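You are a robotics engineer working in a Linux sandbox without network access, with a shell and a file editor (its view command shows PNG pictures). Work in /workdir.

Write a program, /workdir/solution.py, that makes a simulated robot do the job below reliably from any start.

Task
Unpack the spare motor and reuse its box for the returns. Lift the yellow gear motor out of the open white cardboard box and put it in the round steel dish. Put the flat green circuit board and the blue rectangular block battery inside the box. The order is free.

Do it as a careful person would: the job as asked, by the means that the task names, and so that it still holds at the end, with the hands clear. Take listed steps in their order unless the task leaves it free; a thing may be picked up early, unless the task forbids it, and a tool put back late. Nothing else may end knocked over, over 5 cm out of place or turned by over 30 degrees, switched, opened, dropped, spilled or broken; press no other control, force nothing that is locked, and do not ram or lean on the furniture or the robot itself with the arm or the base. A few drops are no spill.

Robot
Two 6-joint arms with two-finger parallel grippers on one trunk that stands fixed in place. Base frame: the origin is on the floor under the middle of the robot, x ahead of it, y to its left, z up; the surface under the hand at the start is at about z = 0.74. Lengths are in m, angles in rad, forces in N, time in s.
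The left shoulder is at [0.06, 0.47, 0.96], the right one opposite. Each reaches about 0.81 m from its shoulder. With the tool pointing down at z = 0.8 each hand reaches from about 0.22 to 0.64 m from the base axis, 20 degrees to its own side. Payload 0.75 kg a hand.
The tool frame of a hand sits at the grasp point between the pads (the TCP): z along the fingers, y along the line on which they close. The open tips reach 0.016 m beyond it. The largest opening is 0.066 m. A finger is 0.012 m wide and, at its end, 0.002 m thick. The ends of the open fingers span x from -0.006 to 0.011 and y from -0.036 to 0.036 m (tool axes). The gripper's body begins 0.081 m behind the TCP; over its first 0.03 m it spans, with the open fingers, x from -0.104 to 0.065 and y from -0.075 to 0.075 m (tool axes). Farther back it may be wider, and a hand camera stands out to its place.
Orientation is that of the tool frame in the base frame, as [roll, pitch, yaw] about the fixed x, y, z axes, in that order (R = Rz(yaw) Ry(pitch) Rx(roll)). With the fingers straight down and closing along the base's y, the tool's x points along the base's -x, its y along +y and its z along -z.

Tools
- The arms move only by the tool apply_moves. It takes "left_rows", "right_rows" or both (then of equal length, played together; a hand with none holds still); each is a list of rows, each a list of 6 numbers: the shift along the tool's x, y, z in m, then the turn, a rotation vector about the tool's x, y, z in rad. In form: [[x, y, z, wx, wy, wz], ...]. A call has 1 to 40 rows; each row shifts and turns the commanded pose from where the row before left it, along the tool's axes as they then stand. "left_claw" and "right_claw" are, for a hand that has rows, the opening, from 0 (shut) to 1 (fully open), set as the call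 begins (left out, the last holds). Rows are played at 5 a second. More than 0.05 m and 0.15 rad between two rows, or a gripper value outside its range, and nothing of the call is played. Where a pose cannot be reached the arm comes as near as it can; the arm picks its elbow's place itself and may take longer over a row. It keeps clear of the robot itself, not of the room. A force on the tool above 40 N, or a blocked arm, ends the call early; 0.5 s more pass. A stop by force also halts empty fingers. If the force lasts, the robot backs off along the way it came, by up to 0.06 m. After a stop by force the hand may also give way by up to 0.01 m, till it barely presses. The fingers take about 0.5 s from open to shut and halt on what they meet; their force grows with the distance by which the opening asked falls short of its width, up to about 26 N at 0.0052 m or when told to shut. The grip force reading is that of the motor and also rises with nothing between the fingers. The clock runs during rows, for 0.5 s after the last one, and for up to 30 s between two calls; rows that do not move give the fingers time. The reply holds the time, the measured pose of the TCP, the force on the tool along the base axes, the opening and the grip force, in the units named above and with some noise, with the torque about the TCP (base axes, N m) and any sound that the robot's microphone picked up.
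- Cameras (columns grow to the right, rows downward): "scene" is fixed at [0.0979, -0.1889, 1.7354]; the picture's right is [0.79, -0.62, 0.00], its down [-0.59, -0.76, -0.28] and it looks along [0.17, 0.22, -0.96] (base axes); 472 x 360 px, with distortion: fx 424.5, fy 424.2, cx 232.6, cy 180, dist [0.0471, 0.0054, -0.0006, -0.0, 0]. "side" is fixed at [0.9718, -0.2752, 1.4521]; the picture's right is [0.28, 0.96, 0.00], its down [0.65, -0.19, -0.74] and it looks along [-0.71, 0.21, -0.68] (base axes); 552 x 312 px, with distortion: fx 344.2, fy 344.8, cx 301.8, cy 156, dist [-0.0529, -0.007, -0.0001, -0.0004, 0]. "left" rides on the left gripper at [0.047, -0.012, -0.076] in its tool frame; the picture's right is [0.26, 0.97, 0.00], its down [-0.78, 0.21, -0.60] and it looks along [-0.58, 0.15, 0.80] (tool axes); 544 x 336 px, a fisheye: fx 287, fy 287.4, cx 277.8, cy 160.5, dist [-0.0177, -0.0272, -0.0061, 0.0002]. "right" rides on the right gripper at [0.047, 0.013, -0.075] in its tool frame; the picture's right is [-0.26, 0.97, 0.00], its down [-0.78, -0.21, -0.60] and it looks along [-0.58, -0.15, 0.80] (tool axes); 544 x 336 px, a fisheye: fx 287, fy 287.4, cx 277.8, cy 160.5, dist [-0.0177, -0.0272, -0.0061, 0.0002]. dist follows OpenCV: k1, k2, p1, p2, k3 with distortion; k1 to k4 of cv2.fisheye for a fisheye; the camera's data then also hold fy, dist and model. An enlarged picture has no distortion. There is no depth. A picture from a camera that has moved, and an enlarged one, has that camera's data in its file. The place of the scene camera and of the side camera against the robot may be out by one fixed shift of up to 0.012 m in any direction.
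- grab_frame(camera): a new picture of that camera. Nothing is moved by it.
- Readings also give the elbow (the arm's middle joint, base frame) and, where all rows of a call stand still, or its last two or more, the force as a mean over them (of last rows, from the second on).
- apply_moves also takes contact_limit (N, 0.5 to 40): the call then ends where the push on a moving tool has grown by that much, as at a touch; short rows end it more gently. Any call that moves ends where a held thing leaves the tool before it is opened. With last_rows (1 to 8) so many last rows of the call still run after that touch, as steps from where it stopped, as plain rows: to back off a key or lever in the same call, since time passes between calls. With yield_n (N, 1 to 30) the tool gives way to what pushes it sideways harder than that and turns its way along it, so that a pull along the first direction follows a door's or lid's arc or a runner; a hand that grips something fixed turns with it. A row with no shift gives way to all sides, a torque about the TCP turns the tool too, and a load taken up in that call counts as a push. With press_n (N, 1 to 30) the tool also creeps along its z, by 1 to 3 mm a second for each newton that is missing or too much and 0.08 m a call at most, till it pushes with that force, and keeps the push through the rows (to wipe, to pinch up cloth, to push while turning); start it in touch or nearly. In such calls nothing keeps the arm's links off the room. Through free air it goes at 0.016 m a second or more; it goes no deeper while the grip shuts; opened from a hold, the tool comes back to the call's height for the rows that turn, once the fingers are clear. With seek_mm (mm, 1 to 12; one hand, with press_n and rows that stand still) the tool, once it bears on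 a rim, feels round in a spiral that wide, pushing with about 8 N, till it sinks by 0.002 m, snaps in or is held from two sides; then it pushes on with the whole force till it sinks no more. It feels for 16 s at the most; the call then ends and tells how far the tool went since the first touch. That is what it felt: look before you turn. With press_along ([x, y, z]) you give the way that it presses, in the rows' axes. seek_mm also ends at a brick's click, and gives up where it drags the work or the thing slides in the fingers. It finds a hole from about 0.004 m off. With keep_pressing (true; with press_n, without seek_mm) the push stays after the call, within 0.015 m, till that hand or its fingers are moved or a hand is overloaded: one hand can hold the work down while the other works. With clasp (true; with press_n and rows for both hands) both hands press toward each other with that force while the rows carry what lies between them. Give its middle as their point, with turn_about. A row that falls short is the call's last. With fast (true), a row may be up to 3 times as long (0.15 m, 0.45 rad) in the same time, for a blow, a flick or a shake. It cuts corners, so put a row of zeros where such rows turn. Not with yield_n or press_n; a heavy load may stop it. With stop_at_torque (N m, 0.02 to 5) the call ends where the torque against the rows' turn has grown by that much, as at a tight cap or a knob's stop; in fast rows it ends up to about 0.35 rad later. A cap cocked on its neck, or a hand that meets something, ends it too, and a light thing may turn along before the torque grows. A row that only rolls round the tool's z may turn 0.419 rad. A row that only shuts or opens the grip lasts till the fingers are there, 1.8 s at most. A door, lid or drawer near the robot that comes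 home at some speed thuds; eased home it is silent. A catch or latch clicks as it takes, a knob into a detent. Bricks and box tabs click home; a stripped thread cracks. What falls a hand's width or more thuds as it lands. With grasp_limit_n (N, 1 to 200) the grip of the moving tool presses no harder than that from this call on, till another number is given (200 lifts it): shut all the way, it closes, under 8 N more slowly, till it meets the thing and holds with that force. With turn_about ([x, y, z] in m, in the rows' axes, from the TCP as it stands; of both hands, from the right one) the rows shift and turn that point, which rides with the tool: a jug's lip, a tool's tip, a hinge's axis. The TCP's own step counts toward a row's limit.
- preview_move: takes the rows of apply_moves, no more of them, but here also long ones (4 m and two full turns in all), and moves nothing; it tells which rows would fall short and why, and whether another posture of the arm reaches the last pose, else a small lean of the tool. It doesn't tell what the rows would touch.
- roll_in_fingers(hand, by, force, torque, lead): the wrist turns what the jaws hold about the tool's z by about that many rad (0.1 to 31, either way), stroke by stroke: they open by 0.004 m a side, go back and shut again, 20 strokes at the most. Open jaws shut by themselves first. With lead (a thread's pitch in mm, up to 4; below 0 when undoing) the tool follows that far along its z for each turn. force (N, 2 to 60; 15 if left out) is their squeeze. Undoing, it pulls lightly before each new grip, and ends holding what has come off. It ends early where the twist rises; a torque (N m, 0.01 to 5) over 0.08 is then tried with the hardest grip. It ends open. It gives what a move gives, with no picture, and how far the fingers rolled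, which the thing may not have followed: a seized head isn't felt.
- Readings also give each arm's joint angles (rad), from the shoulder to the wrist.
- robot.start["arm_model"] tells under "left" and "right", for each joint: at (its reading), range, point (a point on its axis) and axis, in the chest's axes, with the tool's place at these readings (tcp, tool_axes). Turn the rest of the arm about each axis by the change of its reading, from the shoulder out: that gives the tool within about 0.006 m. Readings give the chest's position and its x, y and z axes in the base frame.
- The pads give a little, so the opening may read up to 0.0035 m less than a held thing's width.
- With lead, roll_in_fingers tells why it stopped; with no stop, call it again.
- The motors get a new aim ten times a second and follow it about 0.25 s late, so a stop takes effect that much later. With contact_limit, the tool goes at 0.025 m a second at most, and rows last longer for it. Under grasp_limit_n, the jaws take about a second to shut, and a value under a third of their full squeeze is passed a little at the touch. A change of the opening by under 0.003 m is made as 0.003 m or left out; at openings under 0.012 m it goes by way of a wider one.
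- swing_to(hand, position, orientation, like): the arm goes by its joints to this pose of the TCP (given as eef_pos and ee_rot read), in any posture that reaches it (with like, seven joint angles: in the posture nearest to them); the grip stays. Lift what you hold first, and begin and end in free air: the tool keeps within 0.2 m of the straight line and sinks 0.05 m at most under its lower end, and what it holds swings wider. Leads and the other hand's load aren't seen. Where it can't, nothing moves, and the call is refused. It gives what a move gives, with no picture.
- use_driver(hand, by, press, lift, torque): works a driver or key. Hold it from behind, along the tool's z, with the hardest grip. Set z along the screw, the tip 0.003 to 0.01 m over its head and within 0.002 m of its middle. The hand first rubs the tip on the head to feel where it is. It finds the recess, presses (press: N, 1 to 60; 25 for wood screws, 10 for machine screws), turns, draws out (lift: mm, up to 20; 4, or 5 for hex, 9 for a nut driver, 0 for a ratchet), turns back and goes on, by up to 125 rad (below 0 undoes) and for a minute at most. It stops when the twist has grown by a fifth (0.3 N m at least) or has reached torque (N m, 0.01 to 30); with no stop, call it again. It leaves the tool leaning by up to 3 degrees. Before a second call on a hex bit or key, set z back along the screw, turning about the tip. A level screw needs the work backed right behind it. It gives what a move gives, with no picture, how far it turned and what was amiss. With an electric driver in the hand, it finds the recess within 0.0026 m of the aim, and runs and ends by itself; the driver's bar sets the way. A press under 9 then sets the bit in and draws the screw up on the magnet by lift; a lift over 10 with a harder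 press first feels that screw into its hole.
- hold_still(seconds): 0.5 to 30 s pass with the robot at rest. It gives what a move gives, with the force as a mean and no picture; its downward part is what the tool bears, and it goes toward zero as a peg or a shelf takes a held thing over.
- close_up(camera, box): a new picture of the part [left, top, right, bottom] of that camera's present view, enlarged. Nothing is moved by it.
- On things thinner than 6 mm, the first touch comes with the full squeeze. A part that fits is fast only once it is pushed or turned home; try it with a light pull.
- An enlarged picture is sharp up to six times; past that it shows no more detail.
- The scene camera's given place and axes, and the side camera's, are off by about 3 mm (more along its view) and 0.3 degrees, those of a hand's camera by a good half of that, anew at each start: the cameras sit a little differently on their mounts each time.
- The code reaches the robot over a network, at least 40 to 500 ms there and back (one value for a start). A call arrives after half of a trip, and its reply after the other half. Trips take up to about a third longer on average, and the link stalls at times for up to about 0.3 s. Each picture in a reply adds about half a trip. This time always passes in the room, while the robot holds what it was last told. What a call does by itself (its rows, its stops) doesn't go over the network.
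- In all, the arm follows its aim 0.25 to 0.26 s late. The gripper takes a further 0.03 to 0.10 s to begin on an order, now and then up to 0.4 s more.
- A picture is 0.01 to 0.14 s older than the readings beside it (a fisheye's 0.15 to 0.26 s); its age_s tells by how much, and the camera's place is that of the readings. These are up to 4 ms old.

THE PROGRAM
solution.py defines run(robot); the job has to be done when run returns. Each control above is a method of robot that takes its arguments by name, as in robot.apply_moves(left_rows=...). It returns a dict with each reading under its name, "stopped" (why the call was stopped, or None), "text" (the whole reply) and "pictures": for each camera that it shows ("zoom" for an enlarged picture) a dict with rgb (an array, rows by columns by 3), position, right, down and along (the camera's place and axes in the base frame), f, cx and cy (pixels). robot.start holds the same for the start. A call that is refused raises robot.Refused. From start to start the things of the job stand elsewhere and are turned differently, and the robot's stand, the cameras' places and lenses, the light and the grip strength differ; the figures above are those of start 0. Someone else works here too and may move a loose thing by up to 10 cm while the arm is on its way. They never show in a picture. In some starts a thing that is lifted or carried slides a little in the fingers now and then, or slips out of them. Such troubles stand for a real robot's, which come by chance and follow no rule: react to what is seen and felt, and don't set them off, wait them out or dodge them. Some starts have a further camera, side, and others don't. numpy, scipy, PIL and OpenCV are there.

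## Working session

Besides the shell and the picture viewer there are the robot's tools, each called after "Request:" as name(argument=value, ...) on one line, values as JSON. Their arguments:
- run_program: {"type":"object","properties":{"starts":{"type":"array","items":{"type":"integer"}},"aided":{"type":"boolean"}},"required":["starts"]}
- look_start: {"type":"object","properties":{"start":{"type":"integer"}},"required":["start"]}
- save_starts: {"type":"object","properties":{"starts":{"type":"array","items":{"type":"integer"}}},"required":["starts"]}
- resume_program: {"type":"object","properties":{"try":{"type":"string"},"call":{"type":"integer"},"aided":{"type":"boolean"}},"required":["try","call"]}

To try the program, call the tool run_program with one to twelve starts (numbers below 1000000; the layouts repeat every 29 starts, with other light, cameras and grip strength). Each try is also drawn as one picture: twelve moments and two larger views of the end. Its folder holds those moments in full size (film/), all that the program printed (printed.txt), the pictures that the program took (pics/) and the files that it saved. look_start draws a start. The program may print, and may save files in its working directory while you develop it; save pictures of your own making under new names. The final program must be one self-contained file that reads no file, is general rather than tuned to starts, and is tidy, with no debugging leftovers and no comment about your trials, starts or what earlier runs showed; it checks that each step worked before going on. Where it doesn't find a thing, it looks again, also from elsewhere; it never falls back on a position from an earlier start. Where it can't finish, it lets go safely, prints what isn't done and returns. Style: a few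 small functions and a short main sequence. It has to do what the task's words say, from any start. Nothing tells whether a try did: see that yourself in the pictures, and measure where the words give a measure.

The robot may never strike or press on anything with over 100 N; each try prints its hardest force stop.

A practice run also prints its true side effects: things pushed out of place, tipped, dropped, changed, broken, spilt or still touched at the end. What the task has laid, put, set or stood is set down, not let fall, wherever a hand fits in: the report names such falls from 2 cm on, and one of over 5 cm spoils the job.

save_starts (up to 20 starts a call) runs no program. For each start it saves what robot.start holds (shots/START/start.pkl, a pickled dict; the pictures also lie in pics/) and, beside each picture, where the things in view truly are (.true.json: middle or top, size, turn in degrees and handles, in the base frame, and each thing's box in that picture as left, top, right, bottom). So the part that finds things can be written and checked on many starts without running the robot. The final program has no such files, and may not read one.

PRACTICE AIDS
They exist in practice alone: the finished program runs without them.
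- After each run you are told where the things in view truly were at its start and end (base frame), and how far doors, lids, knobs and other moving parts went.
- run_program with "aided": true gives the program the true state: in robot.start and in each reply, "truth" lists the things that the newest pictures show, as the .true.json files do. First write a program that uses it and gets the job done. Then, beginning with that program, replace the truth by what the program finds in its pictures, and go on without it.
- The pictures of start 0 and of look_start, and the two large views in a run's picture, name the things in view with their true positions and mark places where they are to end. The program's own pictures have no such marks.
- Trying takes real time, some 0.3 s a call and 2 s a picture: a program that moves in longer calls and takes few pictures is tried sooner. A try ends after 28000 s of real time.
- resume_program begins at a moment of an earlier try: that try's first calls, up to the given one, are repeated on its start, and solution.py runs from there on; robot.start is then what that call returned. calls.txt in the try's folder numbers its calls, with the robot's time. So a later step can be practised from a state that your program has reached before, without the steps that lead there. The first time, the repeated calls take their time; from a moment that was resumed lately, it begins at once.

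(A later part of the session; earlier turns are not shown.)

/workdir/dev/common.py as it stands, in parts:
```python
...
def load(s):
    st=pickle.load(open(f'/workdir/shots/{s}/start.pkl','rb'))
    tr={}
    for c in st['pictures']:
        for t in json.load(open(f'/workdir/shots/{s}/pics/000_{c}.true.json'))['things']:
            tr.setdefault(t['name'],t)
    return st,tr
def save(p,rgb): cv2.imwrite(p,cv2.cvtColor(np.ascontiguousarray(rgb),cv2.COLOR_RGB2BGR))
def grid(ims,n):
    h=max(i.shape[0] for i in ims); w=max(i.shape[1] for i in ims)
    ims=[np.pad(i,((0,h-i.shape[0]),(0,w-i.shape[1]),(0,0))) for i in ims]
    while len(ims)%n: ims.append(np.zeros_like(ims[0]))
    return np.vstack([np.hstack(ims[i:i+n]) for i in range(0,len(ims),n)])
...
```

```bash
cd /workdir; cat dev/p2_find.py; cat dev/p3_arm.py; cat dev/rec.py; cat dev/mk.sh; cat dev/exp_a.py
```

```text
# ---------------------------------------------------------------- finding the things

def green(view):
    return ramp(view.red, -0.35, -0.7) * ramp(view.blue, 0.25, 0.1)


def blue(view):
    return ramp(view.blue, 0.42, 0.6) * ramp(view.red, -0.15, -0.3)


def yellow(view):
    return ramp(view.blue, -0.25, -0.5) * ramp(view.red, -0.35, -0.25) * ramp(view.light, -1.1, -0.8)


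def pale(view):
    return (1 - view.wood) * ramp(view.light, -0.9, -0.6)


def solid(view):
    return 1 - view.wood


class Thing:
    """A thing of the job: its shape, the colour that gives it away and the colour that fills its outline."""

    def __init__(self, name, size, colour, filling, rests, disc=False):
        self.name, self.size, self.colour, self.filling, self.disc = name, np.array(size), colour, filling, disc
        self.rests = [frame(UP * height, turn) for height, turn in rests]  # the ways it can lie on a level
        self.pose = None

    def corners(self, margin=0.0):
        if not self.disc:
            return block(self.size + 2 * margin)
        angles = np.linspace(0, 2 * np.pi, 14, endpoint=False)
        return np.c_[np.cos(angles), np.sin(angles), 0 * angles] * (self.size[0] / 2 + margin)


QUARTER = np.pi / 2
BOX = Thing("box", (0.110, 0.090, 0.097), pale, pale, [(0.0485, (0, 0, 0))])
DISH = Thing("dish", (0.150, 0.150, 0.0), pale, solid, [(0.041, (0, 0, 0))], disc=True)
BOARD = Thing("circuit board", (0.070, 0.050, 0.0016), green, green, [(0.009, (0, 0, 0))])
BATTERY = Thing("battery", (0.0265, 0.0175, 0.046), blue, solid,
                [(0.023, (0, 0, 0)), (0.00875, (QUARTER, 0, 0)), (0.01325, (0, QUARTER, 0))])
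MOTOR = Thing("motor", (0.049, 0.0225, 0.019), yellow, yellow, [(0.0095, (0, 0, 0))])  # its yellow gearbox


def climb(score, start, spread, rounds=9, count=160):
    """The best parameters near start, by a narrowing random search, and their score."""
    best, spread = np.array(start, float), np.array(spread, float)
    for _ in range(rounds):
        trials = best + RANDOM.normal(size=(count, len(best))) * spread * (np.arange(count) > 0)[:, None]
        values = score(trials)
        order = np.argsort(values)[::-1]
        best, spread = trials[order[0]], np.minimum(0.3 * spread + 0.6 * trials[order[:12]].std(0), 0.75 * spread)
    return best, values[order[0]]


def within_outline(view, row_sums, corners):
    """The sums of some images within the outlines of a stack of solids, and the outlines' areas."""
    pixels = view.project(corners)
    top, tall = pixels[..., 1].min(1), np.ptp(pixels[..., 1], axis=1)
    rows = top[:, None] + tall[:, None] * (np.arange(24) + 0.5) / 24
    a, b = (pixels[:, None, index] for index in np.triu_indices(pixels.shape[1], 1))
    part = (rows[..., None] - a[..., 1]) / (b[..., 1] - a[..., 1] + 1e-9)
    columns, crossing = a[..., 0] + part * (b[..., 0] - a[..., 0]), (part >= 0) & (part <= 1)
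    left, right = np.where(crossing, columns, 1e9).min(2), np.where(crossing, columns, -1e9).max(2)
    ends = [[rows, np.clip(side - 0.5, 0, view.seen.shape[1] - 1)] for side in (left, right)]
    sums = [map_coordinates(s, ends[1], order=1) - map_coordinates(s, ends[0], order=1) for s in row_sums]
    return [values.mean(1) * tall for values in sums + [right - left]]


def outline_score(view, thing):
    """A function that tells for a stack of poses how well the thing's outline fits there, from 0 to 1."""
    images = (thing.filling(view) * view.seen, thing.colour(view) * view.seen, view.seen)
    row_sums = [np.cumsum(image, axis=1, dtype=float) for image in images]

    def score(poses):
        filled, coloured, seen, area = within_outline(view, row_sums, apply(poses, thing.corners()))
        spilt = within_outline(view, row_sums[:1], apply(poses, thing.corners(0.005)))[0] - filled
        share = np.minimum(coloured / (0.25 * seen + 1), 1)
        return share * filled / (seen + np.maximum(spilt, 0) + 0.15 * (area - seen) + 1)
    return score


def lying(params, rest, level):
    x, y, yaw = np.moveaxis(params, -1, 0)
    return frame(np.stack([x, y, 0 * x + level], -1), np.multiply.outer(yaw, UP)) @ rest


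def blobs(view, thing, level, near, radius):
    """Places in plan where a patch of the thing's colour and size stands out."""
    cell, z = 0.003, level + thing.rests[0][2, 3]
    image = view.plan(blur((thing.colour(view) * view.seen).astype(np.float32), 1.0), z, cell=cell)
    sigma = thing.size[:2].mean() / 3.3 / cell
    peaks = blur(image, sigma) - blur(image, 2 * sigma)
    cells = np.argwhere((peaks > 0.04) & (peaks == cv2.dilate(peaks, np.ones((9, 9)))))
    places = cells[np.argsort(-peaks[tuple(cells.T)])] * cell + AREA[0]
    return [place for place in places if near is None or np.linalg.norm(place - near[:2]) < radius][:8]


def best_outlines(view, thing, level, near, radius, rests):
    """The poses at which the thing's outline fits, with their scores, the best first."""
    score, fits = outline_score(view, thing), []
    for place in blobs(view, thing, level, near, radius):
        for rest in rests:
            for yaw in (0,) if thing.disc else np.arange(3) * np.pi / 3:
                def at(params):
                    return score(lying(params, rest, level))
                params, value = climb(at, [*place, yaw], [thing.size[0] / 7] * 2 + [0.35], 4, 80)
                if value > 0.3:
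                    params, value = climb(at, params, [0.002, 0.002, 0.08], 7, 80)
                    fits.append((value, lying(params, rest, level)))
    return sorted(fits, key=lambda fit: -fit[0])


def fit_rim(view, pose):
    """The box's pose by its thin bright rim, and how clearly the rim shows there."""
    along = np.linspace(-0.92, 0.92, 16)
    unit = np.concatenate([np.c_[along, 0 * along + side][:, ::flip] for side in (-1, 1) for flip in (-1, 1)])
    outward = np.fix(unit)
    rings = [np.c_[unit * (BOX.size[:2] / 2 - 0.001) + outward * off, np.full(len(unit), BOX.size[2] / 2)]
             for off in (-0.0022, 0, 0.0022)]

    def score(params):
        points = [apply(lying(params, BOX.rests[0], TABLE), ring) for ring in rings]
        inner, rim, outer = (view.sample(view.light, p) for p in points)
        seen = view.sample(view.seen, points[0]) * view.sample(view.seen, points[2])
        clear = (np.tanh((rim - inner) / 0.35) + np.tanh((rim - outer) / 0.35)) / 2
        grey = 1 - view.sample(view.wood, points[0])
        return (clear * grey * seen).sum(1) / (0.75 * seen.sum(1) + 0.25 * len(unit))

    start = np.r_[pose[:2, 3], heading(pose[:3, 0])]
    params, value = max((climb(score, start + (0, 0, turn), [0.005, 0.005, 0.1], 9, 300) for turn in (0, 0, QUARTER)),
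                        key=lambda fit: fit[1])
    return value, lying(params, BOX.rests[0], TABLE)


def tail_forward(view, pose):
    """The motor's pose with x pointing to the end where its dark cap and red wire are."""
    marks = (ramp(view.light, -0.7, -1.2) + 2 * ramp(view.red, 0.3, 0.6)) * view.seen
    spots = np.mgrid[0.0:0.043:0.002, -0.010:0.011:0.002, 0.008:1:1].reshape(3, -1).T
    return max((pose, pose @ frame(turn=UP * np.pi)), key=lambda p: view.sample(marks, apply(p, spots)).sum())


# ---------------------------------------------------------------- an arm

class Stopped(Exception):
    """A move ended early."""


class Arm:
    """One arm. All poses are true ones; the error of its readings is learnt from what its camera sees."""

    REACH = 0.598
    # How large the errors may be: joint zeros, sag of shoulder and elbow, the map's place,
    # and the camera's place on the hand.
    SPREAD = np.r_[0.02, 0.01, 0.015, 0.06, 0.02, 0.03, 0.04, 0.04, 0.008, 0.008, 0.002, [0.005] * 3,
                   [0.0018] * 3, [0.003] * 3]

    def __init__(self, robot, side):
        model = robot.start["arm_model"][side]
        shoulder, elbow, wrist = np.array(model["point"])[[1, 3, 5]]
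        self.robot, self.side, self.reading = robot, side, robot.start
        self.shoulder = shoulder + robot.start["chest position"]
        self.upper, self.fore, self.hand = np.linalg.norm(np.diff([shoulder, elbow, wrist, model["tcp"]], axis=0), axis=1)
        self.errors, self.rest = np.zeros(len(self.SPREAD)), np.zeros(6)
        self.normal, self.evidence = np.diag(self.SPREAD ** -2.0), np.zeros(len(self.SPREAD))
        self.looks = 0

    @property
    def width(self):
        return self.reading[self.side + "_grip_width"]

    @property
    def read_pose(self):
        turn = Rotation.from_euler("xyz", self.reading[self.side + "_ee_rot"]).as_rotvec()
        return frame(self.reading[self.side + "_eef_pos"], turn)

    @property
    def pose(self):
        return nudged(self.read_pose, self.offset(self.read_pose))

    def wrist(self, pose):
        return pose[:3, 3] - self.hand * pose[:3, 2]

    def slopes(self, pose):
        """How each of the errors shifts and turns the hand at this pose."""
        tcp, wrist = pose[:3, 3], self.wrist(pose)
        out = wrist - self.shoulder
        span = min(np.linalg.norm(out), self.upper + self.fore)
        across = np.cross(UP, out) / np.hypot(*out[:2])
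        lift = np.arccos(min(1, (self.upper ** 2 + span ** 2 - self.fore ** 2) / (2 * self.upper * span)))
        elbow = self.shoulder + Rotation.from_rotvec(-lift * across).apply(out) * self.upper / np.linalg.norm(out)
        fore = (wrist - elbow) / np.linalg.norm(wrist - elbow)
        bend = np.cross(fore, pose[:3, 2])
        axes = np.array([UP, across, across, fore, bend / (np.linalg.norm(bend) + 1e-6), pose[:3, 2]])
        joints = np.r_[np.cross(axes, tcp - [self.shoulder, self.shoulder, elbow, wrist, wrist, wrist]).T, axes.T]
        sag = joints[:, 1:3] * [np.hypot(*out[:2]), np.hypot(*(wrist - elbow)[:2])]
        return np.c_[joints, sag, np.eye(6), np.kron(np.eye(2), pose[:3, :3])]

    def offset(self, read):
        return self.slopes(read)[:, :-6] @ self.errors[:-6] + self.rest

    def as_read(self, pose):
        read = pose
        for _ in range(3):
            read = nudged(pose, -self.offset(read))
        return read

    def stretch(self, pose):
        return np.linalg.norm(self.wrist(self.as_read(pose)) - self.shoulder)

    def leaning(self, pose):
        """The pose, with the fingers leaning outward if that is needed to reach it."""
        across = np.cross(pose[:3, 3] - self.shoulder, UP)
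        for _ in range(50):
            if self.stretch(pose) <= self.REACH:
                break
            pose = nudged(pose, np.r_[0, 0, 0, 0.015 * across / np.linalg.norm(across)])
        return pose

    def look(self, table, load=None):
        """A view from the hand camera; it also refines what is known of the arm's errors."""
        picture = self.robot.grab_frame(camera=self.side)["pictures"][self.side]
        view, read = fisheye_view(picture), self.read_pose
        mount, slopes = np.linalg.inv(read) @ view.pose, self.slopes(read)
        view.pose = nudged(read, slopes @ self.errors + self.rest) @ mount
        for solid in [finger(self.width, -1), finger(self.width, 1)] + ([] if load is None else [load]):
            view.hide(apply(self.pose, solid))
        information = register(view, table, self.looks > 1)
        if information is not None:
            measured = twist_between(read, view.pose @ np.linalg.inv(mount))
            lever = np.eye(6)
            lever[:3, 3:] = np.cross(np.eye(3), read[:3, 3] - view.pose[:3, 3]).T
            noise = lever @ np.linalg.inv(information) @ lever.T + np.diag([0.0002] * 3 + [0.0007] * 3) ** 2
            unmodelled = np.diag([0.0005] * 3 + [0.0015] * 3) ** 2
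            weight = np.linalg.inv(noise + unmodelled)
            self.normal += slopes.T @ weight @ slopes
            self.evidence += slopes.T @ weight @ measured
            self.errors = np.linalg.solve(self.normal, self.evidence)
            self.rest = unmodelled @ weight @ (measured - slopes @ self.errors)
            self.looks += 1
        return view

    def play(self, poses, still=0, **options):
        """Plays the steps from the present reading through these poses (as read)."""
        path = [self.read_pose] + poses
        steps = [np.linalg.inv(a) @ b for a, b in zip(path, path[1:])]
        rows = [np.r_[step[:3, 3], turn_of(step)].tolist() for step in steps] + [[0.0] * 6] * still
        for first in range(0, len(rows), 40):
            self.reading = self.robot.apply_moves(**{self.side + "_rows": rows[first:first + 40]}, **options)
            if self.reading["stopped"]:
                raise Stopped(self.reading["stopped"])

    def grip(self, width, **options):
        self.play([], 3, **{self.side + "_claw": min(width / 0.066, 1.0)}, **options)

    def step(self, goal, pace=0.03, **options):
        """One move on a straight line for the wrist; the hand turns the way that its last joint allows."""
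        ends = [self.read_pose, self.as_read(goal)]
        wrists = [self.wrist(pose) for pose in ends]
        outward = [heading(wrist - self.shoulder) for wrist in wrists]
        yaws = [out + wrap(heading(pose[:3, 1]) - np.pi / 2 - out) for pose, out in zip(ends, outward)]
        leans = [turn_of(frame(turn=-UP * yaw) @ pose @ hand_pose((0, 0, 0), 0).T) for pose, yaw in zip(ends, yaws)]
        turning = abs(yaws[1] - yaws[0]) + np.linalg.norm(leans[1] - leans[0])
        length = np.linalg.norm(wrists[1] - wrists[0]) + self.hand * np.linalg.norm(leans[1] - leans[0])
        poses = []
        for part in np.linspace(0, 1, int(max(length / pace, turning / 0.13)) + 2)[1:]:
            wrist, yaw, lean = (a + part * (b - a) for a, b in (wrists, yaws, leans))
            pose = frame(wrist, UP * yaw) @ frame(turn=lean) @ hand_pose((0, 0, 0), 0)
            poses.append(pose @ frame((0, 0, self.hand)))
        self.play(poses, **options)

    def miss(self, goal):
        twist = twist_between(self.pose, goal)
        return max(np.linalg.norm(twist[:3]), 0.07 * np.linalg.norm(twist[3:]))

    def move(self, goal, within=0.006, tries=4, **options):
        """Steps to the goal till the friction's lag is made up."""
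        for _ in range(tries):
            self.step(goal, **options)
            if self.miss(goal) < within:
                break


# ---- development recorder
import pickle as _pk, time as _tm
np.set_printoptions(precision=4, suppress=True, linewidth=170)
_LOG = []; _F = None
def dbg(*a):
    global _F
    _F = _F or open('dbg.txt', 'w'); print(*a, file=_F); _F.flush()
class _Rec:
    def __init__(s, r): s.r = r; s.start = r.start; s.Refused = r.Refused; _LOG.append(('start', {}, r.start))
    def __getattr__(s, n):
        def f(**k):
            out = getattr(s.r, n)(**k); _LOG.append((n, k, out))
            odd = [l for l in out['text'].split('\n') if n == 'apply_moves' and not l.startswith(('left_', 'right_', 't:', 'chest', 'left joints', 'right joints'))]
            if odd or out['stopped']: dbg('  call', len(_LOG) - 1, out['stopped'], odd)
            return out
        return f
_run = run
def run(robot):
    t = _tm.time()
    try: _run(_Rec(robot))
    finally:
        dbg('real time', round(_tm.time() - t), 'calls', len(_LOG)); _pk.dump(_LOG, open('log.pkl', 'wb'))
#!/bin/sh
cd /workdir/dev; cat p1_see.py p2_find.py p3_arm.py "$@" rec.py > ../solution.py; python3 -m py_compile ../solution.py && rm -rf ../__pycache__


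def run(robot):
    arms=[Arm(robot,s) for s in ('left','right')]
    tr={t['name']:t for t in robot.start['truth']}
    for a in arms: a.move(hand_pose((.25,a.shoulder[1],1.08),0),tries=1)
    scene=scene_view(robot); table=grain(scene)[0]
    cv2.imwrite('scene.png',scene.rgb[...,::-1])
    def show(a,g,tag=''):
        t=twist_between(g,a.pose); dbg(tag,'miss',np.round(t[:3]*1e3,1),np.round(np.degrees(t[3:]),2),a.reading[a.side+'_ft_force'],a.width,a.reading[a.side+'_finger_force'])
    def look(a):
        p=a.pose; n=a.looks; v=a.look(table); t=twist_between(p,a.pose)
        dbg('look',len(_LOG)-1,a.looks>n,np.round(t[:3]*1e3,1),np.round(np.degrees(t[3:]),2),'shift',a.errors[8:11]*1e3,'mount',a.errors[-6:-3]*1e3); return v
    a=arms[1]
    for yaw in (-.6,.7,2.0):
        a.move(hand_pose((.33,-.2,.92),yaw),tries=1); look(a)
    shift=a.errors[8:11]*[1,1,0]
    b=tr['spares box']; c=np.array(b['centre'])+shift
    out=heading(c-a.shoulder); yaw=out+wrap(np.radians(b['yaw'])+np.pi/2-out,np.pi)
    a.grip(.066)
    g=hand_pose((c[0],c[1],.9),yaw)@frame((.035,0,0)); a.move(g); show(a,g); look(a)
    a.grip(.036)
    for z in (.9,.88,.87,.86,.86,.86,.85,.84,.83,.82,.81,.8,.79,.78):
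        g=hand_pose((c[0],c[1],z),yaw); a.step(g,pace=.01); show(a,g,z)
        if z in (.87,.84,.81,.78): look(a)
    for w in (.044,.048,.052,.056,.060,.066):
        a.grip(w); show(a,g,w)
    look(a)
    a.grip(.036); a.grip(0); show(a,g,'shut'); look(a)
    for z in (.8,.82,.84,.86,.9):
        g=hand_pose((c[0],c[1],z),yaw); a.step(g,pace=.01); show(a,g,z)
    look(a)
```

```bash
cd /workdir; cat dev/common.py; cat dev/t_find.py; ls runs runs/004_start1 runs/006_start4 | head -80
```

```text
import pickle, json, os, numpy as np, cv2
def load(s):
    st=pickle.load(open(f'/workdir/shots/{s}/start.pkl','rb'))
    tr={}
    for c in st['pictures']:
        for t in json.load(open(f'/workdir/shots/{s}/pics/000_{c}.true.json'))['things']:
            tr.setdefault(t['name'],t)
    return st,tr
def save(p,rgb): cv2.imwrite(p,cv2.cvtColor(np.ascontiguousarray(rgb),cv2.COLOR_RGB2BGR))
def grid(ims,n):
    h=max(i.shape[0] for i in ims); w=max(i.shape[1] for i in ims)
    ims=[np.pad(i,((0,h-i.shape[0]),(0,w-i.shape[1]),(0,0))) for i in ims]
    while len(ims)%n: ims.append(np.zeros_like(ims[0]))
    return np.vstack([np.hstack(ims[i:i+n]) for i in range(0,len(ims),n)])
from scipy.spatial.transform import Rotation as Rot
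np.set_printoptions(precision=4, suppress=True, linewidth=170)
def proj(p,P,pos=None,R=None):
    R=np.c_[p['right'],p['down'],p['along']] if R is None else R
    d=(np.atleast_2d(P)-(p['position'] if pos is None else pos))@R
    if p.get('model')=='fisheye':
        r=np.hypot(d[:,0],d[:,1])+1e-12; th=np.arctan2(r,d[:,2]); k=p['dist']
        td=th*(1+k[0]*th**2+k[1]*th**4+k[2]*th**6+k[3]*th**8); x=d[:,0]/r*td; y=d[:,1]/r*td
    else:
        x=d[:,0]/d[:,2]; y=d[:,1]/d[:,2]
        if 'dist' in p:
            k1,k2,p1,p2,k3=p['dist']; r2=x*x+y*y; g=1+k1*r2+k2*r2**2+k3*r2**3
            x,y=x*g+2*p1*x*y+p2*(r2+2*x*x), y*g+p1*(r2+2*y*y)+2*p2*x*y
    return np.c_[p['cx']+p['f']*x,p['cy']+p.get('fy',p['f'])*y]
def wire(img,p,t,sc=1,col=(255,0,255),**k):
    c=np.array(t['centre']); s=np.array(t['size'])/2; R=Rot.from_euler('z',t['yaw'],degrees=True)
    V=[np.array([a,b,d]) for a in(-1,1) for b in(-1,1) for d in(-1,1)]
    for a in V:
        for b in V:
            if np.abs(a-b).sum()==2 and (a-b).sum()>0:
                uv=(proj(p,c+R.apply(np.linspace(a*s,b*s,10)),**k)+.5)*sc-.5
                if np.abs(uv).max()<1e4: cv2.polylines(img,[np.round(uv*16).astype(np.int32)],False,col,1,cv2.LINE_AA,4)
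import sys,time,pickle
exec(open('p1_see.py').read()+open('p2_find.py').read())
from common import load,save,grid
def draw(view,thing,pose,im,col=(255,0,255)):
    h=cv2.convexHull((view.project(apply(pose,thing.corners()))*16).astype(np.int32)); cv2.polylines(im,[h],True,col,1,cv2.LINE_AA,4)
def stitch(st,tiles):
    class R:
        start=st
        def close_up(s,**k): return {'pictures':{'zoom':next(it)}}
    whole=st['pictures']['scene']; pose=camera_pose(whole); parts=int(np.ceil(1050*(pose[2,3]-TABLE)/whole['f']))
    lens=np.array([whole['f'],whole['cx'],whole['cy']])*parts; size=(472*parts,360*parts)
    rgb,seen=np.zeros(size[::-1]+(3,),np.uint8),np.zeros(size[::-1],bool)
    for tile in tiles:
        scale=lens[0]/tile['f']; warp=np.array([[scale,0,lens[1]-scale*tile['cx']],[0,scale,lens[2]-scale*tile['cy']]])
        inside=cv2.warpAffine(np.ones(tile['rgb'].shape[:2],np.float32),warp,size)>.999
        rgb[inside]=cv2.warpAffine(tile['rgb'],warp,size)[inside]; seen|=inside
    return View(rgb,seen,lens,pose)
NAMES={'spares box':BOX,'parts dish':DISH,'blinker kit board':BOARD,'block battery':BATTERY,'gear motor':MOTOR}
def report(view,tr,im,near=False):
    out=[]
    for n,th in NAMES.items():
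        c=np.array(tr[n].get('centre',tr[n].get('top'))); t=time.time()
        f=best_outlines(view,th,TABLE+(.014 if th is MOTOR else 0),c if near else None,.12,th.rests[:1])
        if th is BOX: f=sorted([fit_rim(view,p)+(v,) for v,p in f[:6]],key=lambda x:-x[0])
        if not f: out.append(n[-5:]+' none'); continue
        v,p=f[0][:2]; other=[x[0] for x in f if np.linalg.norm(x[1][:2,3]-p[:2,3])>.03]
        if th is MOTOR: p=tail_forward(view,p); draw(view,th,p,im); p=p@frame((.01,0,0))
        else: draw(view,th,p,im)
        dy=np.degrees(wrap(heading(p[:3,0])-np.radians(tr[n]['yaw']+(90 if th is MOTOR else 0)),2*np.pi if th is MOTOR else np.pi))
        out.append('%s %.2f/%.2f (%.0f,%.0f,%.0f)'%(n[-5:],v,max(other+[0]),*((p[:2,3]-c[:2])*1e3),0 if th is DISH else dy))
    return ' | '.join(out)
if __name__=='__main__':
    R=pickle.load(open('reg.pkl','rb')); ims=[]
    for s in (1,2,3,10):
        st,tr=load(s); L=pickle.load(open(f'../runs/004_start{s}/log.pkl','rb'))
        view=stitch(st,[e[2]['pictures']['zoom'] for e in L if e[0]=='tile']); im=view.rgb.copy(); t=time.time()
        print(s,report(view,tr,im),'%.1fs'%(time.time()-t))
        if s in (1,3):
          G=[e for e in L if e[0]=='grab']
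          for k in (0,6,7,11,17,22,27):
            h=G[k][1]; v=fisheye_view(G[k][2]['pictures'][h]); rd=G[k][3]
            tool=frame(rd[h+'_eef_pos'],Rotation.from_euler('xyz',rd[h+'_ee_rot']).as_rotvec())
            for sd in (-1,1): v.hide(apply(tool,finger(.066,sd)))
            r=R[(s,h)][k%16][3]; v.pose[:3,3]=r[0]; v.pose[:3,:3]=r[1]; im=(v.rgb*(.5+.5*v.seen[...,None])).astype(np.uint8)
            print('   ',k,report(v,tr,im,True)); ims.append(im)
    save('h.png',grid([ims[i] for i in (0,1,3,4,9,13)],3))
runs:
003_start0
004_start1
004_start10
004_start2
004_start3
005_start0
006_start4

runs/004_start1:
calls.txt
film
film.png
log.pkl
pics
printed.txt
solution.py

runs/006_start4:
calls.txt
dbg.txt
film
film.png
log.pkl
pics
printed.txt
scene.png
solution.py
```

View /workdir/start0/pics/000_scene.png

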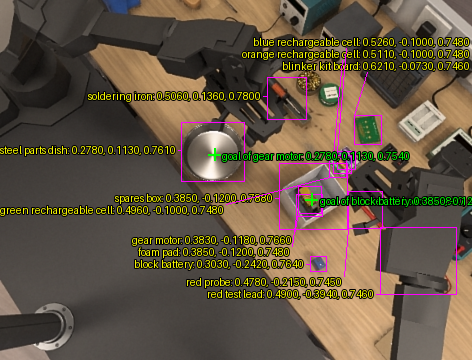

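View /workdir/runs/006_start4/scene.png

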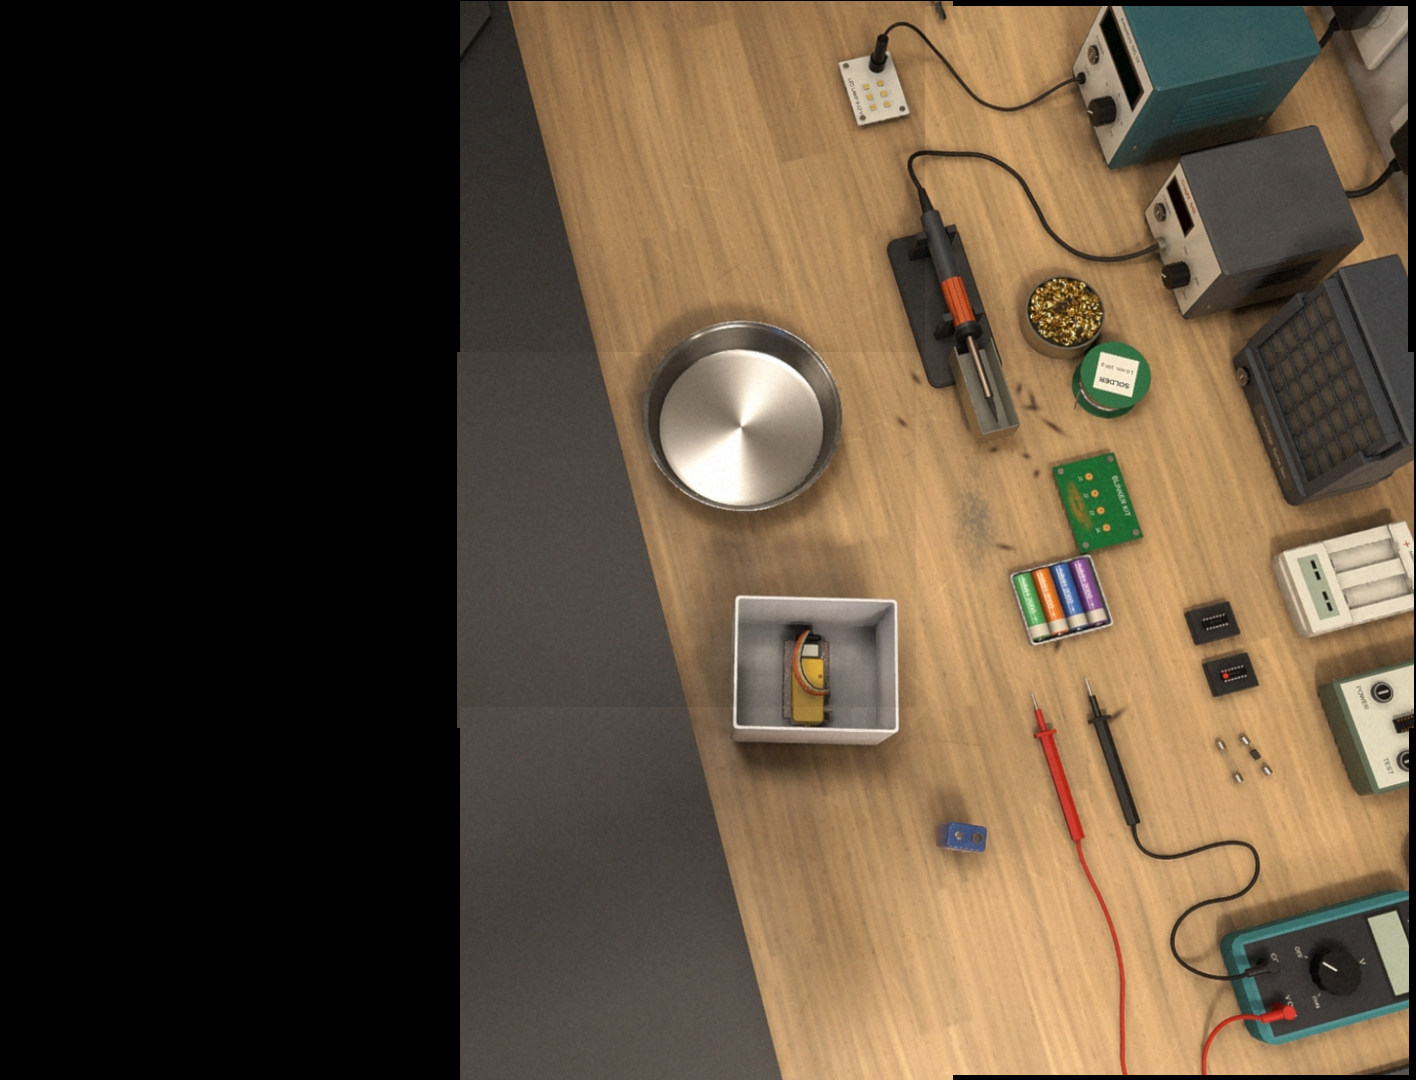

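```bash
cd /workdir; cat runs/006_start4/dbg.txt; cat runs/006_start4/printed.txt | head; cat shots/0/pics/000_scene.true.json | python3 -c "
import json,sys
d=json.load(sys.stdin)
for t in d['things']: print(t)
print([k for k in d])"
```

```text
look 10 True [0.4 5.  1.6] [-0.14  0.12 -1.16] shift [0.3931 5.1153 0.3022] mount [ 0.1271  0.2244 -0.2467]
look 12 True [ 0.6  1.2 -0.5] [ 0.11  0.08 -0.02] shift [0.9436 5.7119 0.3073] mount [-0.2161 -0.9781 -0.242 ]
look 14 True [ 0.9 -0.   0.3] [ 0.02  0.1  -0.01] shift [1.964  5.6059 0.3221] mount [ 0.4787 -1.137  -0.2222]
 miss [-0.9 -1.6 -1.1] [-0.43  0.13 -0.1 ] [-3.4, -6.6, 1.9] 0.0661 0.1
look 18 True [-0.2  0.5 -0.2] [-0.02 -0.03  0.04] shift [0.5259 6.1602 0.3073] mount [ 0.4389 -1.1327 -0.2169]
0.9 miss [ 0.9 -1.1 -1.7] [-0.08 -0.06  0.06] [-6.9, -13.5, -2.1] 0.036 0.0
0.88 miss [1.4 3.4 3.6] [ 0.28 -0.22 -0.06] [2.6, 1.4, 4.7] 0.036 0.0
0.87 miss [-1.4  0.7 -0. ] [0.09 0.18 0.05] [0.6, 3.0, 5.4] 0.036 0.2
look 23 True [-0.1  0.5  0.1] [-0.05 -0.02 -0.03] shift [-0.2512  6.1901  0.1368] mount [ 0.3667 -1.1093 -0.0485]
0.86 miss [-0.3  0.2  0.2] [0.04 0.16 0.02] [0.1, 2.0, 6.1] 0.036 0.1
0.86 miss [-0.1 -1.1 -1.7] [-0.01 -0.01  0.13] [1.7, 4.4, 4.7] 0.036 0.1
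0.86 miss [-0.1 -1.  -1.9] [-0.02 -0.07 -0.22] [-1.8, -3.6, 1.8] 0.036 0.1
0.85 miss [0.3 0.  2.6] [-0.01 -0.01 -0.22] [0.0, -0.2, 5.8] 0.036 0.0
0.84 miss [1.  1.  1.1] [ 0.12 -0.17 -0.23] [1.8, 3.0, 6.2] 0.036 0.1
look 29 True [-0.1 -0.1  0.2] [ 0.04 -0.    0.05] shift [-0.1708  6.1302  0.0009] mount [ 0.3375 -1.1019  0.068 ]
0.83 miss [ 0.2  0.1 -0.2] [-0.2   0.05  0.06] [2.6, 3.0, 5.2] 0.036 0.0
0.82 miss [-0.2  0.2 -0.6] [-0.21  0.04  0.05] [1.9, 2.5, 5.5] 0.036 0.1
0.81 miss [-0.4 -0.   1.5] [ 0.18 -0.06 -0.01] [2.1, 3.0, 6.5] 0.036 0.0
look 33 False [0. 0. 0.] [0. 0. 0.] shift [-0.1708  6.1302  0.0009] mount [ 0.3375 -1.1019  0.068 ]
0.8 miss [-0.4  0.2 -0.7] [ 0.17 -0.06 -0.01] [1.6, 2.1, 6.5] 0.036 0.1
0.79 miss [-0.8 -0.3 -0.1] [ 0.17 -0.06 -0.01] [0.9, 3.3, 6.2] 0.036 0.1
0.78 miss [-2.1 -2.6 -1.9] [-0.67  0.35  0.04] [-3.5, -5.0, 5.5] 0.036 0.1
look 37 False [0. 0. 0.] [0. 0. 0.] shift [-0.1708  6.1302  0.0009] mount [ 0.3375 -1.1019  0.068 ]
0.044 miss [-1.6 -2.6 -2.3] [-0.83  0.2   0.04] [-0.3, -3.4, -1.3] 0.0441 0.0
0.048 miss [-2.5 -2.7 -2.1] [-0.84  0.4  -0.07] [-3.0, -4.9, -1.2] 0.0481 0.0
0.052 miss [-2.3 -2.7 -2. ] [-0.89  0.22 -0.07] [-1.3, -3.5, -1.4] 0.0519 0.0
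0.056 miss [-2.5 -2.7 -1.8] [-0.95  0.43 -0.07] [-2.3, -5.1, 0.3] 0.0522 0.0
0.06 miss [-2.5 -2.5 -1.7] [-0.97  0.36 -0.07] [-0.6, -1.7, -0.2] 0.0525 0.0
0.066 miss [-2.7 -2.  -1.4] [-1.03  0.57 -0.19] [-2.0, -3.4, -0.2] 0.0525 0.1
look 44 False [0. 0. 0.] [0. 0. 0.] shift [-0.1708  6.1302  0.0009] mount [ 0.3375 -1.1019  0.068 ]
shut miss [-2.6 -2.  -1.7] [-0.92  0.54 -0.07] [-0.8, -1.5, -0.9] 0.027 30.2
look 47 False [0. 0. 0.] [0. 0. 0.] shift [-0.1708  6.1302  0.0009] mount [ 0.3375 -1.1019  0.068 ]
0.8 miss [ -2.3  -4.3 -16.5] [-1.24  0.86  0.44] [0.0, 1.0, -9.5] 0.027 30.1
0.82 miss [-0.3 -2.2 -0.9] [-0.45  0.23  0.17] [-1.4, -1.1, -9.8] 0.027 30.2
0.84 miss [ 0.6 -0.8 -0.4] [ 0.05 -0.14 -0.17] [0.8, -2.0, -10.1] 0.027 29.7
0.86 miss [ 0.3 -0.8 -0.2] [ 0.33  0.02 -0.33] [-0.2, -1.2, -10.1] 0.027 30.3
  call 52 stopped in row 4 (right hand): the held thing left the tool; the commanded pose is now the measured one ['stopped in row 4 (right hand): the held thing left the tool; the commanded pose is now the measured one']
real time 102 calls 53
Traceback (most recent call last):
  File "solution.py", line 426, in run
    try: _run(_Rec(robot))
         ~~~~^^^^^^^^^^^^^
  File "solution.py", line 403, in run
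    g=hand_pose((c[0],c[1],z),yaw); a.step(g,pace=.01); show(a,g,z)
{'name': 'gear motor', 'centre': [0.383, -0.118, 0.766], 'size': [0.029, 0.071, 0.024], 'yaw': 173.0, 'tilt': 0, 'foot_top_z': [0.754, 0.778], 'box': [298, 186, 321, 213]}
{'name': 'parts dish', 'top': [0.278, 0.113, 0.754], 'size': [0.094, 0.094], 'yaw': -13.0}
{'name': 'blinker kit board', 'centre': [0.621, -0.073, 0.746], 'size': [0.07, 0.05, 0.012], 'yaw': -120.0, 'tilt': 0, 'foot_top_z': [0.74, 0.752], 'box': [354, 115, 381, 144]}
{'name': 'spares box', 'centre': [0.385, -0.12, 0.788], 'size': [0.11, 0.09, 0.097], 'yaw': 173.0, 'tilt': 0, 'foot_top_z': [0.74, 0.837], 'box': [279, 163, 347, 229]}
{'name': 'block battery', 'centre': [0.303, -0.242, 0.764], 'size': [0.026, 0.018, 0.048], 'yaw': 82.0, 'tilt': 0, 'foot_top_z': [0.74, 0.788], 'box': [310, 256, 326, 271]}
{'name': 'steel parts dish', 'centre': [0.278, 0.113, 0.761], 'size': [0.15, 0.146, 0.042], 'yaw': -13.0, 'tilt': 0, 'foot_top_z': [0.74, 0.782], 'box': [181, 122, 244, 181]}
{'name': 'foam pad', 'centre': [0.385, -0.12, 0.748], 'size': [0.034, 0.058, 0.012], 'yaw': 173.0, 'tilt': 0, 'foot_top_z': [0.742, 0.754], 'box': [296, 194, 322, 216]}
{'name': 'red probe', 'centre': [0.478, -0.215, 0.745], 'size': [0.11, 0.015, 0.01], 'yaw': -90.0, 'tilt': 0, 'foot_top_z': [0.74, 0.75], 'handles': [[0.478, -0.23, 0.745]], 'box': [348, 191, 382, 228]}
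{'name': 'black probe', 'centre': [0.52, -0.215, 0.745], 'size': [0.11, 0.015, 0.01], 'yaw': -90.0, 'tilt': 0, 'foot_top_z': [0.74, 0.75], 'handles': [[0.52, -0.23, 0.745]]}
{'name': 'green rechargeable cell', 'centre': [0.496, -0.1, 0.748], 'size': [0.05, 0.014, 0.014], 'yaw': -90.0, 'tilt': 11, 'foot_top_z': [0.74, 0.757], 'box': [329, 158, 346, 177]}
{'name': 'soldering iron', 'centre': [0.506, 0.136, 0.78], 'size': [0.198, 0.022, 0.022], 'yaw': -90.0, 'tilt': 9, 'foot_top_z': [0.767, 0.793], 'handles': [[0.506, 0.163, 0.78]], 'box': [267, 77, 306, 119]}
{'name': 'orange rechargeable cell', 'centre': [0.511, -0.1, 0.748], 'size': [0.05, 0.014, 0.014], 'yaw': -90.0, 'tilt': 15, 'foot_top_z': [0.74, 0.757], 'box': [333, 155, 351, 173]}
{'name': 'black test lead plug', 'centre': [0.56, -0.38, 0.779], 'size': [0.009, 0.022, 0.016], 'yaw': -90.0, 'tilt': 0, 'foot_top_z': [0.771, 0.787]}
{'name': 'red test lead', 'centre': [0.49, -0.394, 0.746], 'corners': [[0.478, -0.269, 0.745], [0.478, -0.269, 0.745], [0.466, -0.456, 0.742], [0.504, -0.464, 0.742]], 'top_z': 0.783, 'box': [380, 227, 456, 294]}
{'name': 'blue rechargeable cell', 'centre': [0.526, -0.1, 0.748], 'size': [0.05, 0.014, 0.014], 'yaw': -90.0, 'tilt': 15, 'foot_top_z': [0.74, 0.757], 'box': [337, 151, 355, 169]}
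{'name': 'black test lead', 'centre': [0.552, -0.328, 0.746], 'corners': [[0.599, -0.309, 0.742], [0.52, -0.269, 0.745], [0.52, -0.366, 0.746], [0.548, -0.381, 0.78]], 'top_z': 0.783}
['time_s', 'things']
```

```bash
cd /workdir/dev; cat > lay.py <<'E'
from common import *
w=lambda a,p:(a+p/2)%p-p/2
for s in range(29):
    st,tr=load(s)
    sh={h:np.array(st['arm_model'][h]['point'])[1]+st['chest position'] for h in('left','right')}
    o=[]
    for n in('spares box','parts dish','block battery','blinker kit board'):
        t=tr.get(n)
        if t is None: o.append('none'); continue
        c=np.array(t.get('centre',t.get('top')))
        d={h:np.linalg.norm((c-sh[h])[:2]) for h in sh}
        e='%s(%.2f,%.2f) L%.2f R%.2f'%(n[-4:],c[0],c[1],d['left'],d['right'])
        if 'board' in n:
            for h in sh: e+=' %s%+.0f'%(h[0],w(t['yaw']-np.degrees(np.arctan2(*(c-sh[h])[1::-1])),180))
            e+=' yaw%.0f'%w(t['yaw'],180)
        if 'box' in n: e+=' yaw%.0f'%w(t['yaw'],180)
        o.append(e)
    print(s,' | '.join(o))
print(sh)
E
python3 lay.py
```

```text
0  box(0.39,-0.12) L0.67 R0.48 yaw-7 | dish(0.28,0.11) L0.42 R0.62 | tery(0.30,-0.24) L0.75 R0.33 | oard(0.62,-0.07) L0.78 R0.69 l-76 r+25 yaw60
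1  box(0.37,0.01) L0.55 R0.57 yaw19 | dish(0.34,0.34) L0.31 R0.86 | tery(0.39,-0.26) L0.80 R0.39 | oard(0.62,0.06) L0.70 R0.77 l+65 r-15 yaw28
2  box(0.35,-0.09) L0.63 R0.48 yaw38 | dish(0.30,0.16) L0.39 R0.67 | tery(0.34,-0.27) L0.79 R0.34 | oard(0.51,0.03) L0.63 R0.67 l+62 r-31 yaw17
3  box(0.32,0.00) L0.54 R0.54 yaw-1 | dish(0.30,0.24) L0.33 R0.75 | tery(0.34,-0.25) L0.78 R0.36 | oard(0.61,-0.05) L0.76 R0.69 l-63 r+36 yaw73
4  box(0.27,-0.11) L0.62 R0.41 yaw-16 | dish(0.27,0.09) L0.44 R0.60 | tery(0.34,-0.25) L0.77 R0.36 | oard(0.52,-0.04) L0.68 R0.63 l-42 r+47 yaw-90
5  box(0.30,-0.03) L0.55 R0.51 yaw-89 | dish(0.28,0.26) L0.31 R0.76 | tery(0.37,-0.30) L0.83 R0.35 | oard(0.59,0.05) L0.67 R0.74 l-34 r+62 yaw-73
6  box(0.32,0.03) L0.51 R0.57 yaw44 | dish(0.31,0.30) L0.31 R0.81 | tery(0.36,-0.15) L0.69 R0.44 | oard(0.61,0.15) L0.64 R0.83 l+4 r-74 yaw-26
7  box(0.31,-0.09) L0.62 R0.45 yaw26 | dish(0.26,0.11) L0.41 R0.62 | tery(0.25,-0.24) L0.74 R0.29 | oard(0.60,-0.09) L0.78 R0.66 l+36 r-45 yaw-10
8  box(0.32,-0.07) L0.59 R0.48 yaw19 | dish(0.29,0.14) L0.40 R0.65 | tery(0.41,-0.33) L0.87 R0.38 | oard(0.62,-0.06) L0.77 R0.69 l+26 r-53 yaw-17
9  box(0.40,-0.04) L0.61 R0.54 yaw66 | dish(0.53,0.14) L0.58 R0.77 | tery(0.24,-0.12) L0.62 R0.39 | oard(0.63,-0.29) L0.95 R0.60 l+1 r-69 yaw-52
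10  box(0.40,0.01) L0.58 R0.59 yaw17 | dish(0.36,0.18) L0.42 R0.71 | tery(0.42,-0.22) L0.78 R0.44 | oard(0.53,-0.03) L0.69 R0.64 l-81 r+9 yaw52
11  box(0.37,-0.02) L0.58 R0.54 yaw33 | dish(0.28,0.24) L0.32 R0.75 | tery(0.37,-0.20) L0.73 R0.41 | oard(0.57,0.01) L0.68 R0.70 l-48 r+46 yaw-90
12  box(0.41,-0.08) L0.66 R0.53 yaw-73 | dish(0.54,0.14) L0.59 R0.78 | tery(0.22,-0.23) L0.72 R0.29 | oard(0.64,-0.28) L0.95 R0.61 l-9 r-80 yaw-62
13  box(0.32,-0.09) L0.62 R0.46 yaw-45 | dish(0.28,0.23) L0.33 R0.73 | tery(0.23,-0.19) L0.68 R0.33 | oard(0.46,-0.02) L0.63 R0.60 l+70 r-29 yaw19
14  box(0.41,0.06) L0.54 R0.64 yaw-90 | dish(0.31,0.31) L0.30 R0.82 | tery(0.30,-0.26) L0.77 R0.32 | oard(0.61,0.04) L0.70 R0.76 l-53 r+46 yaw89
15  box(0.29,0.04) L0.49 R0.56 yaw62 | dish(0.25,0.23) L0.30 R0.73 | tery(0.23,-0.26) L0.75 R0.27 | oard(0.58,0.01) L0.69 R0.71 l+22 r-63 yaw-20
16  box(0.38,-0.04) L0.60 R0.54 yaw-66 | dish(0.36,0.24) L0.38 R0.77 | tery(0.24,-0.25) L0.74 R0.29 | oard(0.61,0.06) L0.69 R0.77 l-53 r+46 yaw-90
17  box(0.38,-0.14) L0.69 R0.46 yaw74 | dish(0.30,0.14) L0.41 R0.65 | tery(0.28,-0.29) L0.80 R0.28 | oard(0.60,-0.06) L0.76 R0.68 l-34 r+65 yaw-78
18  box(0.29,-0.05) L0.57 R0.48 yaw-41 | dish(0.27,0.27) L0.29 R0.77 | tery(0.43,-0.27) L0.83 R0.42 | oard(0.57,0.01) L0.68 R0.70 l-48 r+46 yaw-90
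19  box(0.28,-0.05) L0.56 R0.48 yaw-76 | dish(0.32,0.12) L0.44 R0.65 | tery(0.34,-0.19) L0.72 R0.40 | oard(0.55,-0.01) L0.69 R0.67 l-35 r+57 yaw-80
20  box(0.34,-0.17) L0.70 R0.41 yaw-78 | dish(0.27,0.07) L0.45 R0.58 | tery(0.29,-0.28) L0.79 R0.30 | oard(0.57,-0.06) L0.74 R0.66 l+74 r-11 yaw28
21  box(0.26,-0.18) L0.68 R0.35 yaw5 | dish(0.29,0.14) L0.40 R0.66 | tery(0.27,-0.36) L0.86 R0.23 | oard(0.45,-0.01) L0.62 R0.60 l+49 r-52 yaw-2
22  box(0.29,0.19) L0.37 R0.70 yaw-29 | dish(0.28,0.46) L0.22 R0.95 | tery(0.33,-0.16) L0.69 R0.41 | oard(0.59,0.19) L0.59 R0.85 l-60 r+40 yaw-88
23  box(0.31,-0.07) L0.59 R0.48 yaw62 | dish(0.59,0.15) L0.62 R0.81 | tery(0.37,-0.21) L0.74 R0.41 | oard(0.63,-0.28) L0.94 R0.60 l-70 r+38 yaw57
24  box(0.28,-0.10) L0.61 R0.43 yaw10 | dish(0.35,0.12) L0.46 R0.66 | tery(0.32,-0.37) L0.88 R0.28 | oard(0.60,-0.17) L0.84 R0.62 l+45 r-34 yaw-5
25  box(0.29,0.13) L0.41 R0.64 yaw74 | dish(0.34,0.37) L0.30 R0.89 | tery(0.31,-0.20) L0.71 R0.37 | oard(0.64,0.15) L0.66 R0.85 l+19 r-57 yaw-10
26  box(0.34,-0.06) L0.59 R0.50 yaw70 | dish(0.28,0.13) L0.41 R0.64 | tery(0.23,-0.28) L0.77 R0.25 | oard(0.52,-0.04) L0.68 R0.63 l-42 r+47 yaw-90
27  box(0.31,-0.07) L0.60 R0.47 yaw45 | dish(0.29,0.13) L0.41 R0.64 | tery(0.31,-0.35) L0.86 R0.28 | oard(0.58,0.01) L0.69 R0.70 l+32 r-53 yaw-10
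28  box(0.27,0.12) L0.41 R0.62 yaw37 | dish(0.35,0.38) L0.30 R0.89 | tery(0.40,-0.07) L0.64 R0.53 | oard(0.64,0.14) L0.66 R0.84 l-84 r+20 yaw67
{'left': array([0.06  , 0.4701, 0.96  ]), 'right': array([ 0.06  , -0.4699,  0.96  ])}
```

```bash
cd /workdir/dev; ls ../runs/006_start4/pics; cat > v1.py <<'E'
from common import *
L=pickle.load(open('../runs/006_start4/log.pkl','rb'))
ims=[L[k][2]['pictures']['right']['rgb'] for k in (18,23,29,37,44,47)]
save('h.png',grid([cv2.resize(i,None,fx=1.4,fy=1.4,interpolation=cv2.INTER_CUBIC) for i in ims],2))
E
python3 v1.py
```

```text
000_left.json
000_left.png
000_right.json
000_right.png
000_scene.json
000_scene.png
000_side.json
000_side.png
004_zoom.json
004_zoom.png
005_zoom.json
005_zoom.png
006_zoom.json
006_zoom.png
007_zoom.json
007_zoom.png
008_zoom.json
008_zoom.png
009_zoom.json
009_zoom.png
012_right.json
012_right.png
014_right.json
014_right.png
017_right.json
017_right.png
021_right.json
021_right.png
028_right.json
028_right.png
035_right.json
035_right.png
039_right.json
039_right.png
044_right.json
044_right.png
054_right.json
054_right.png
057_right.json
057_right.png
```

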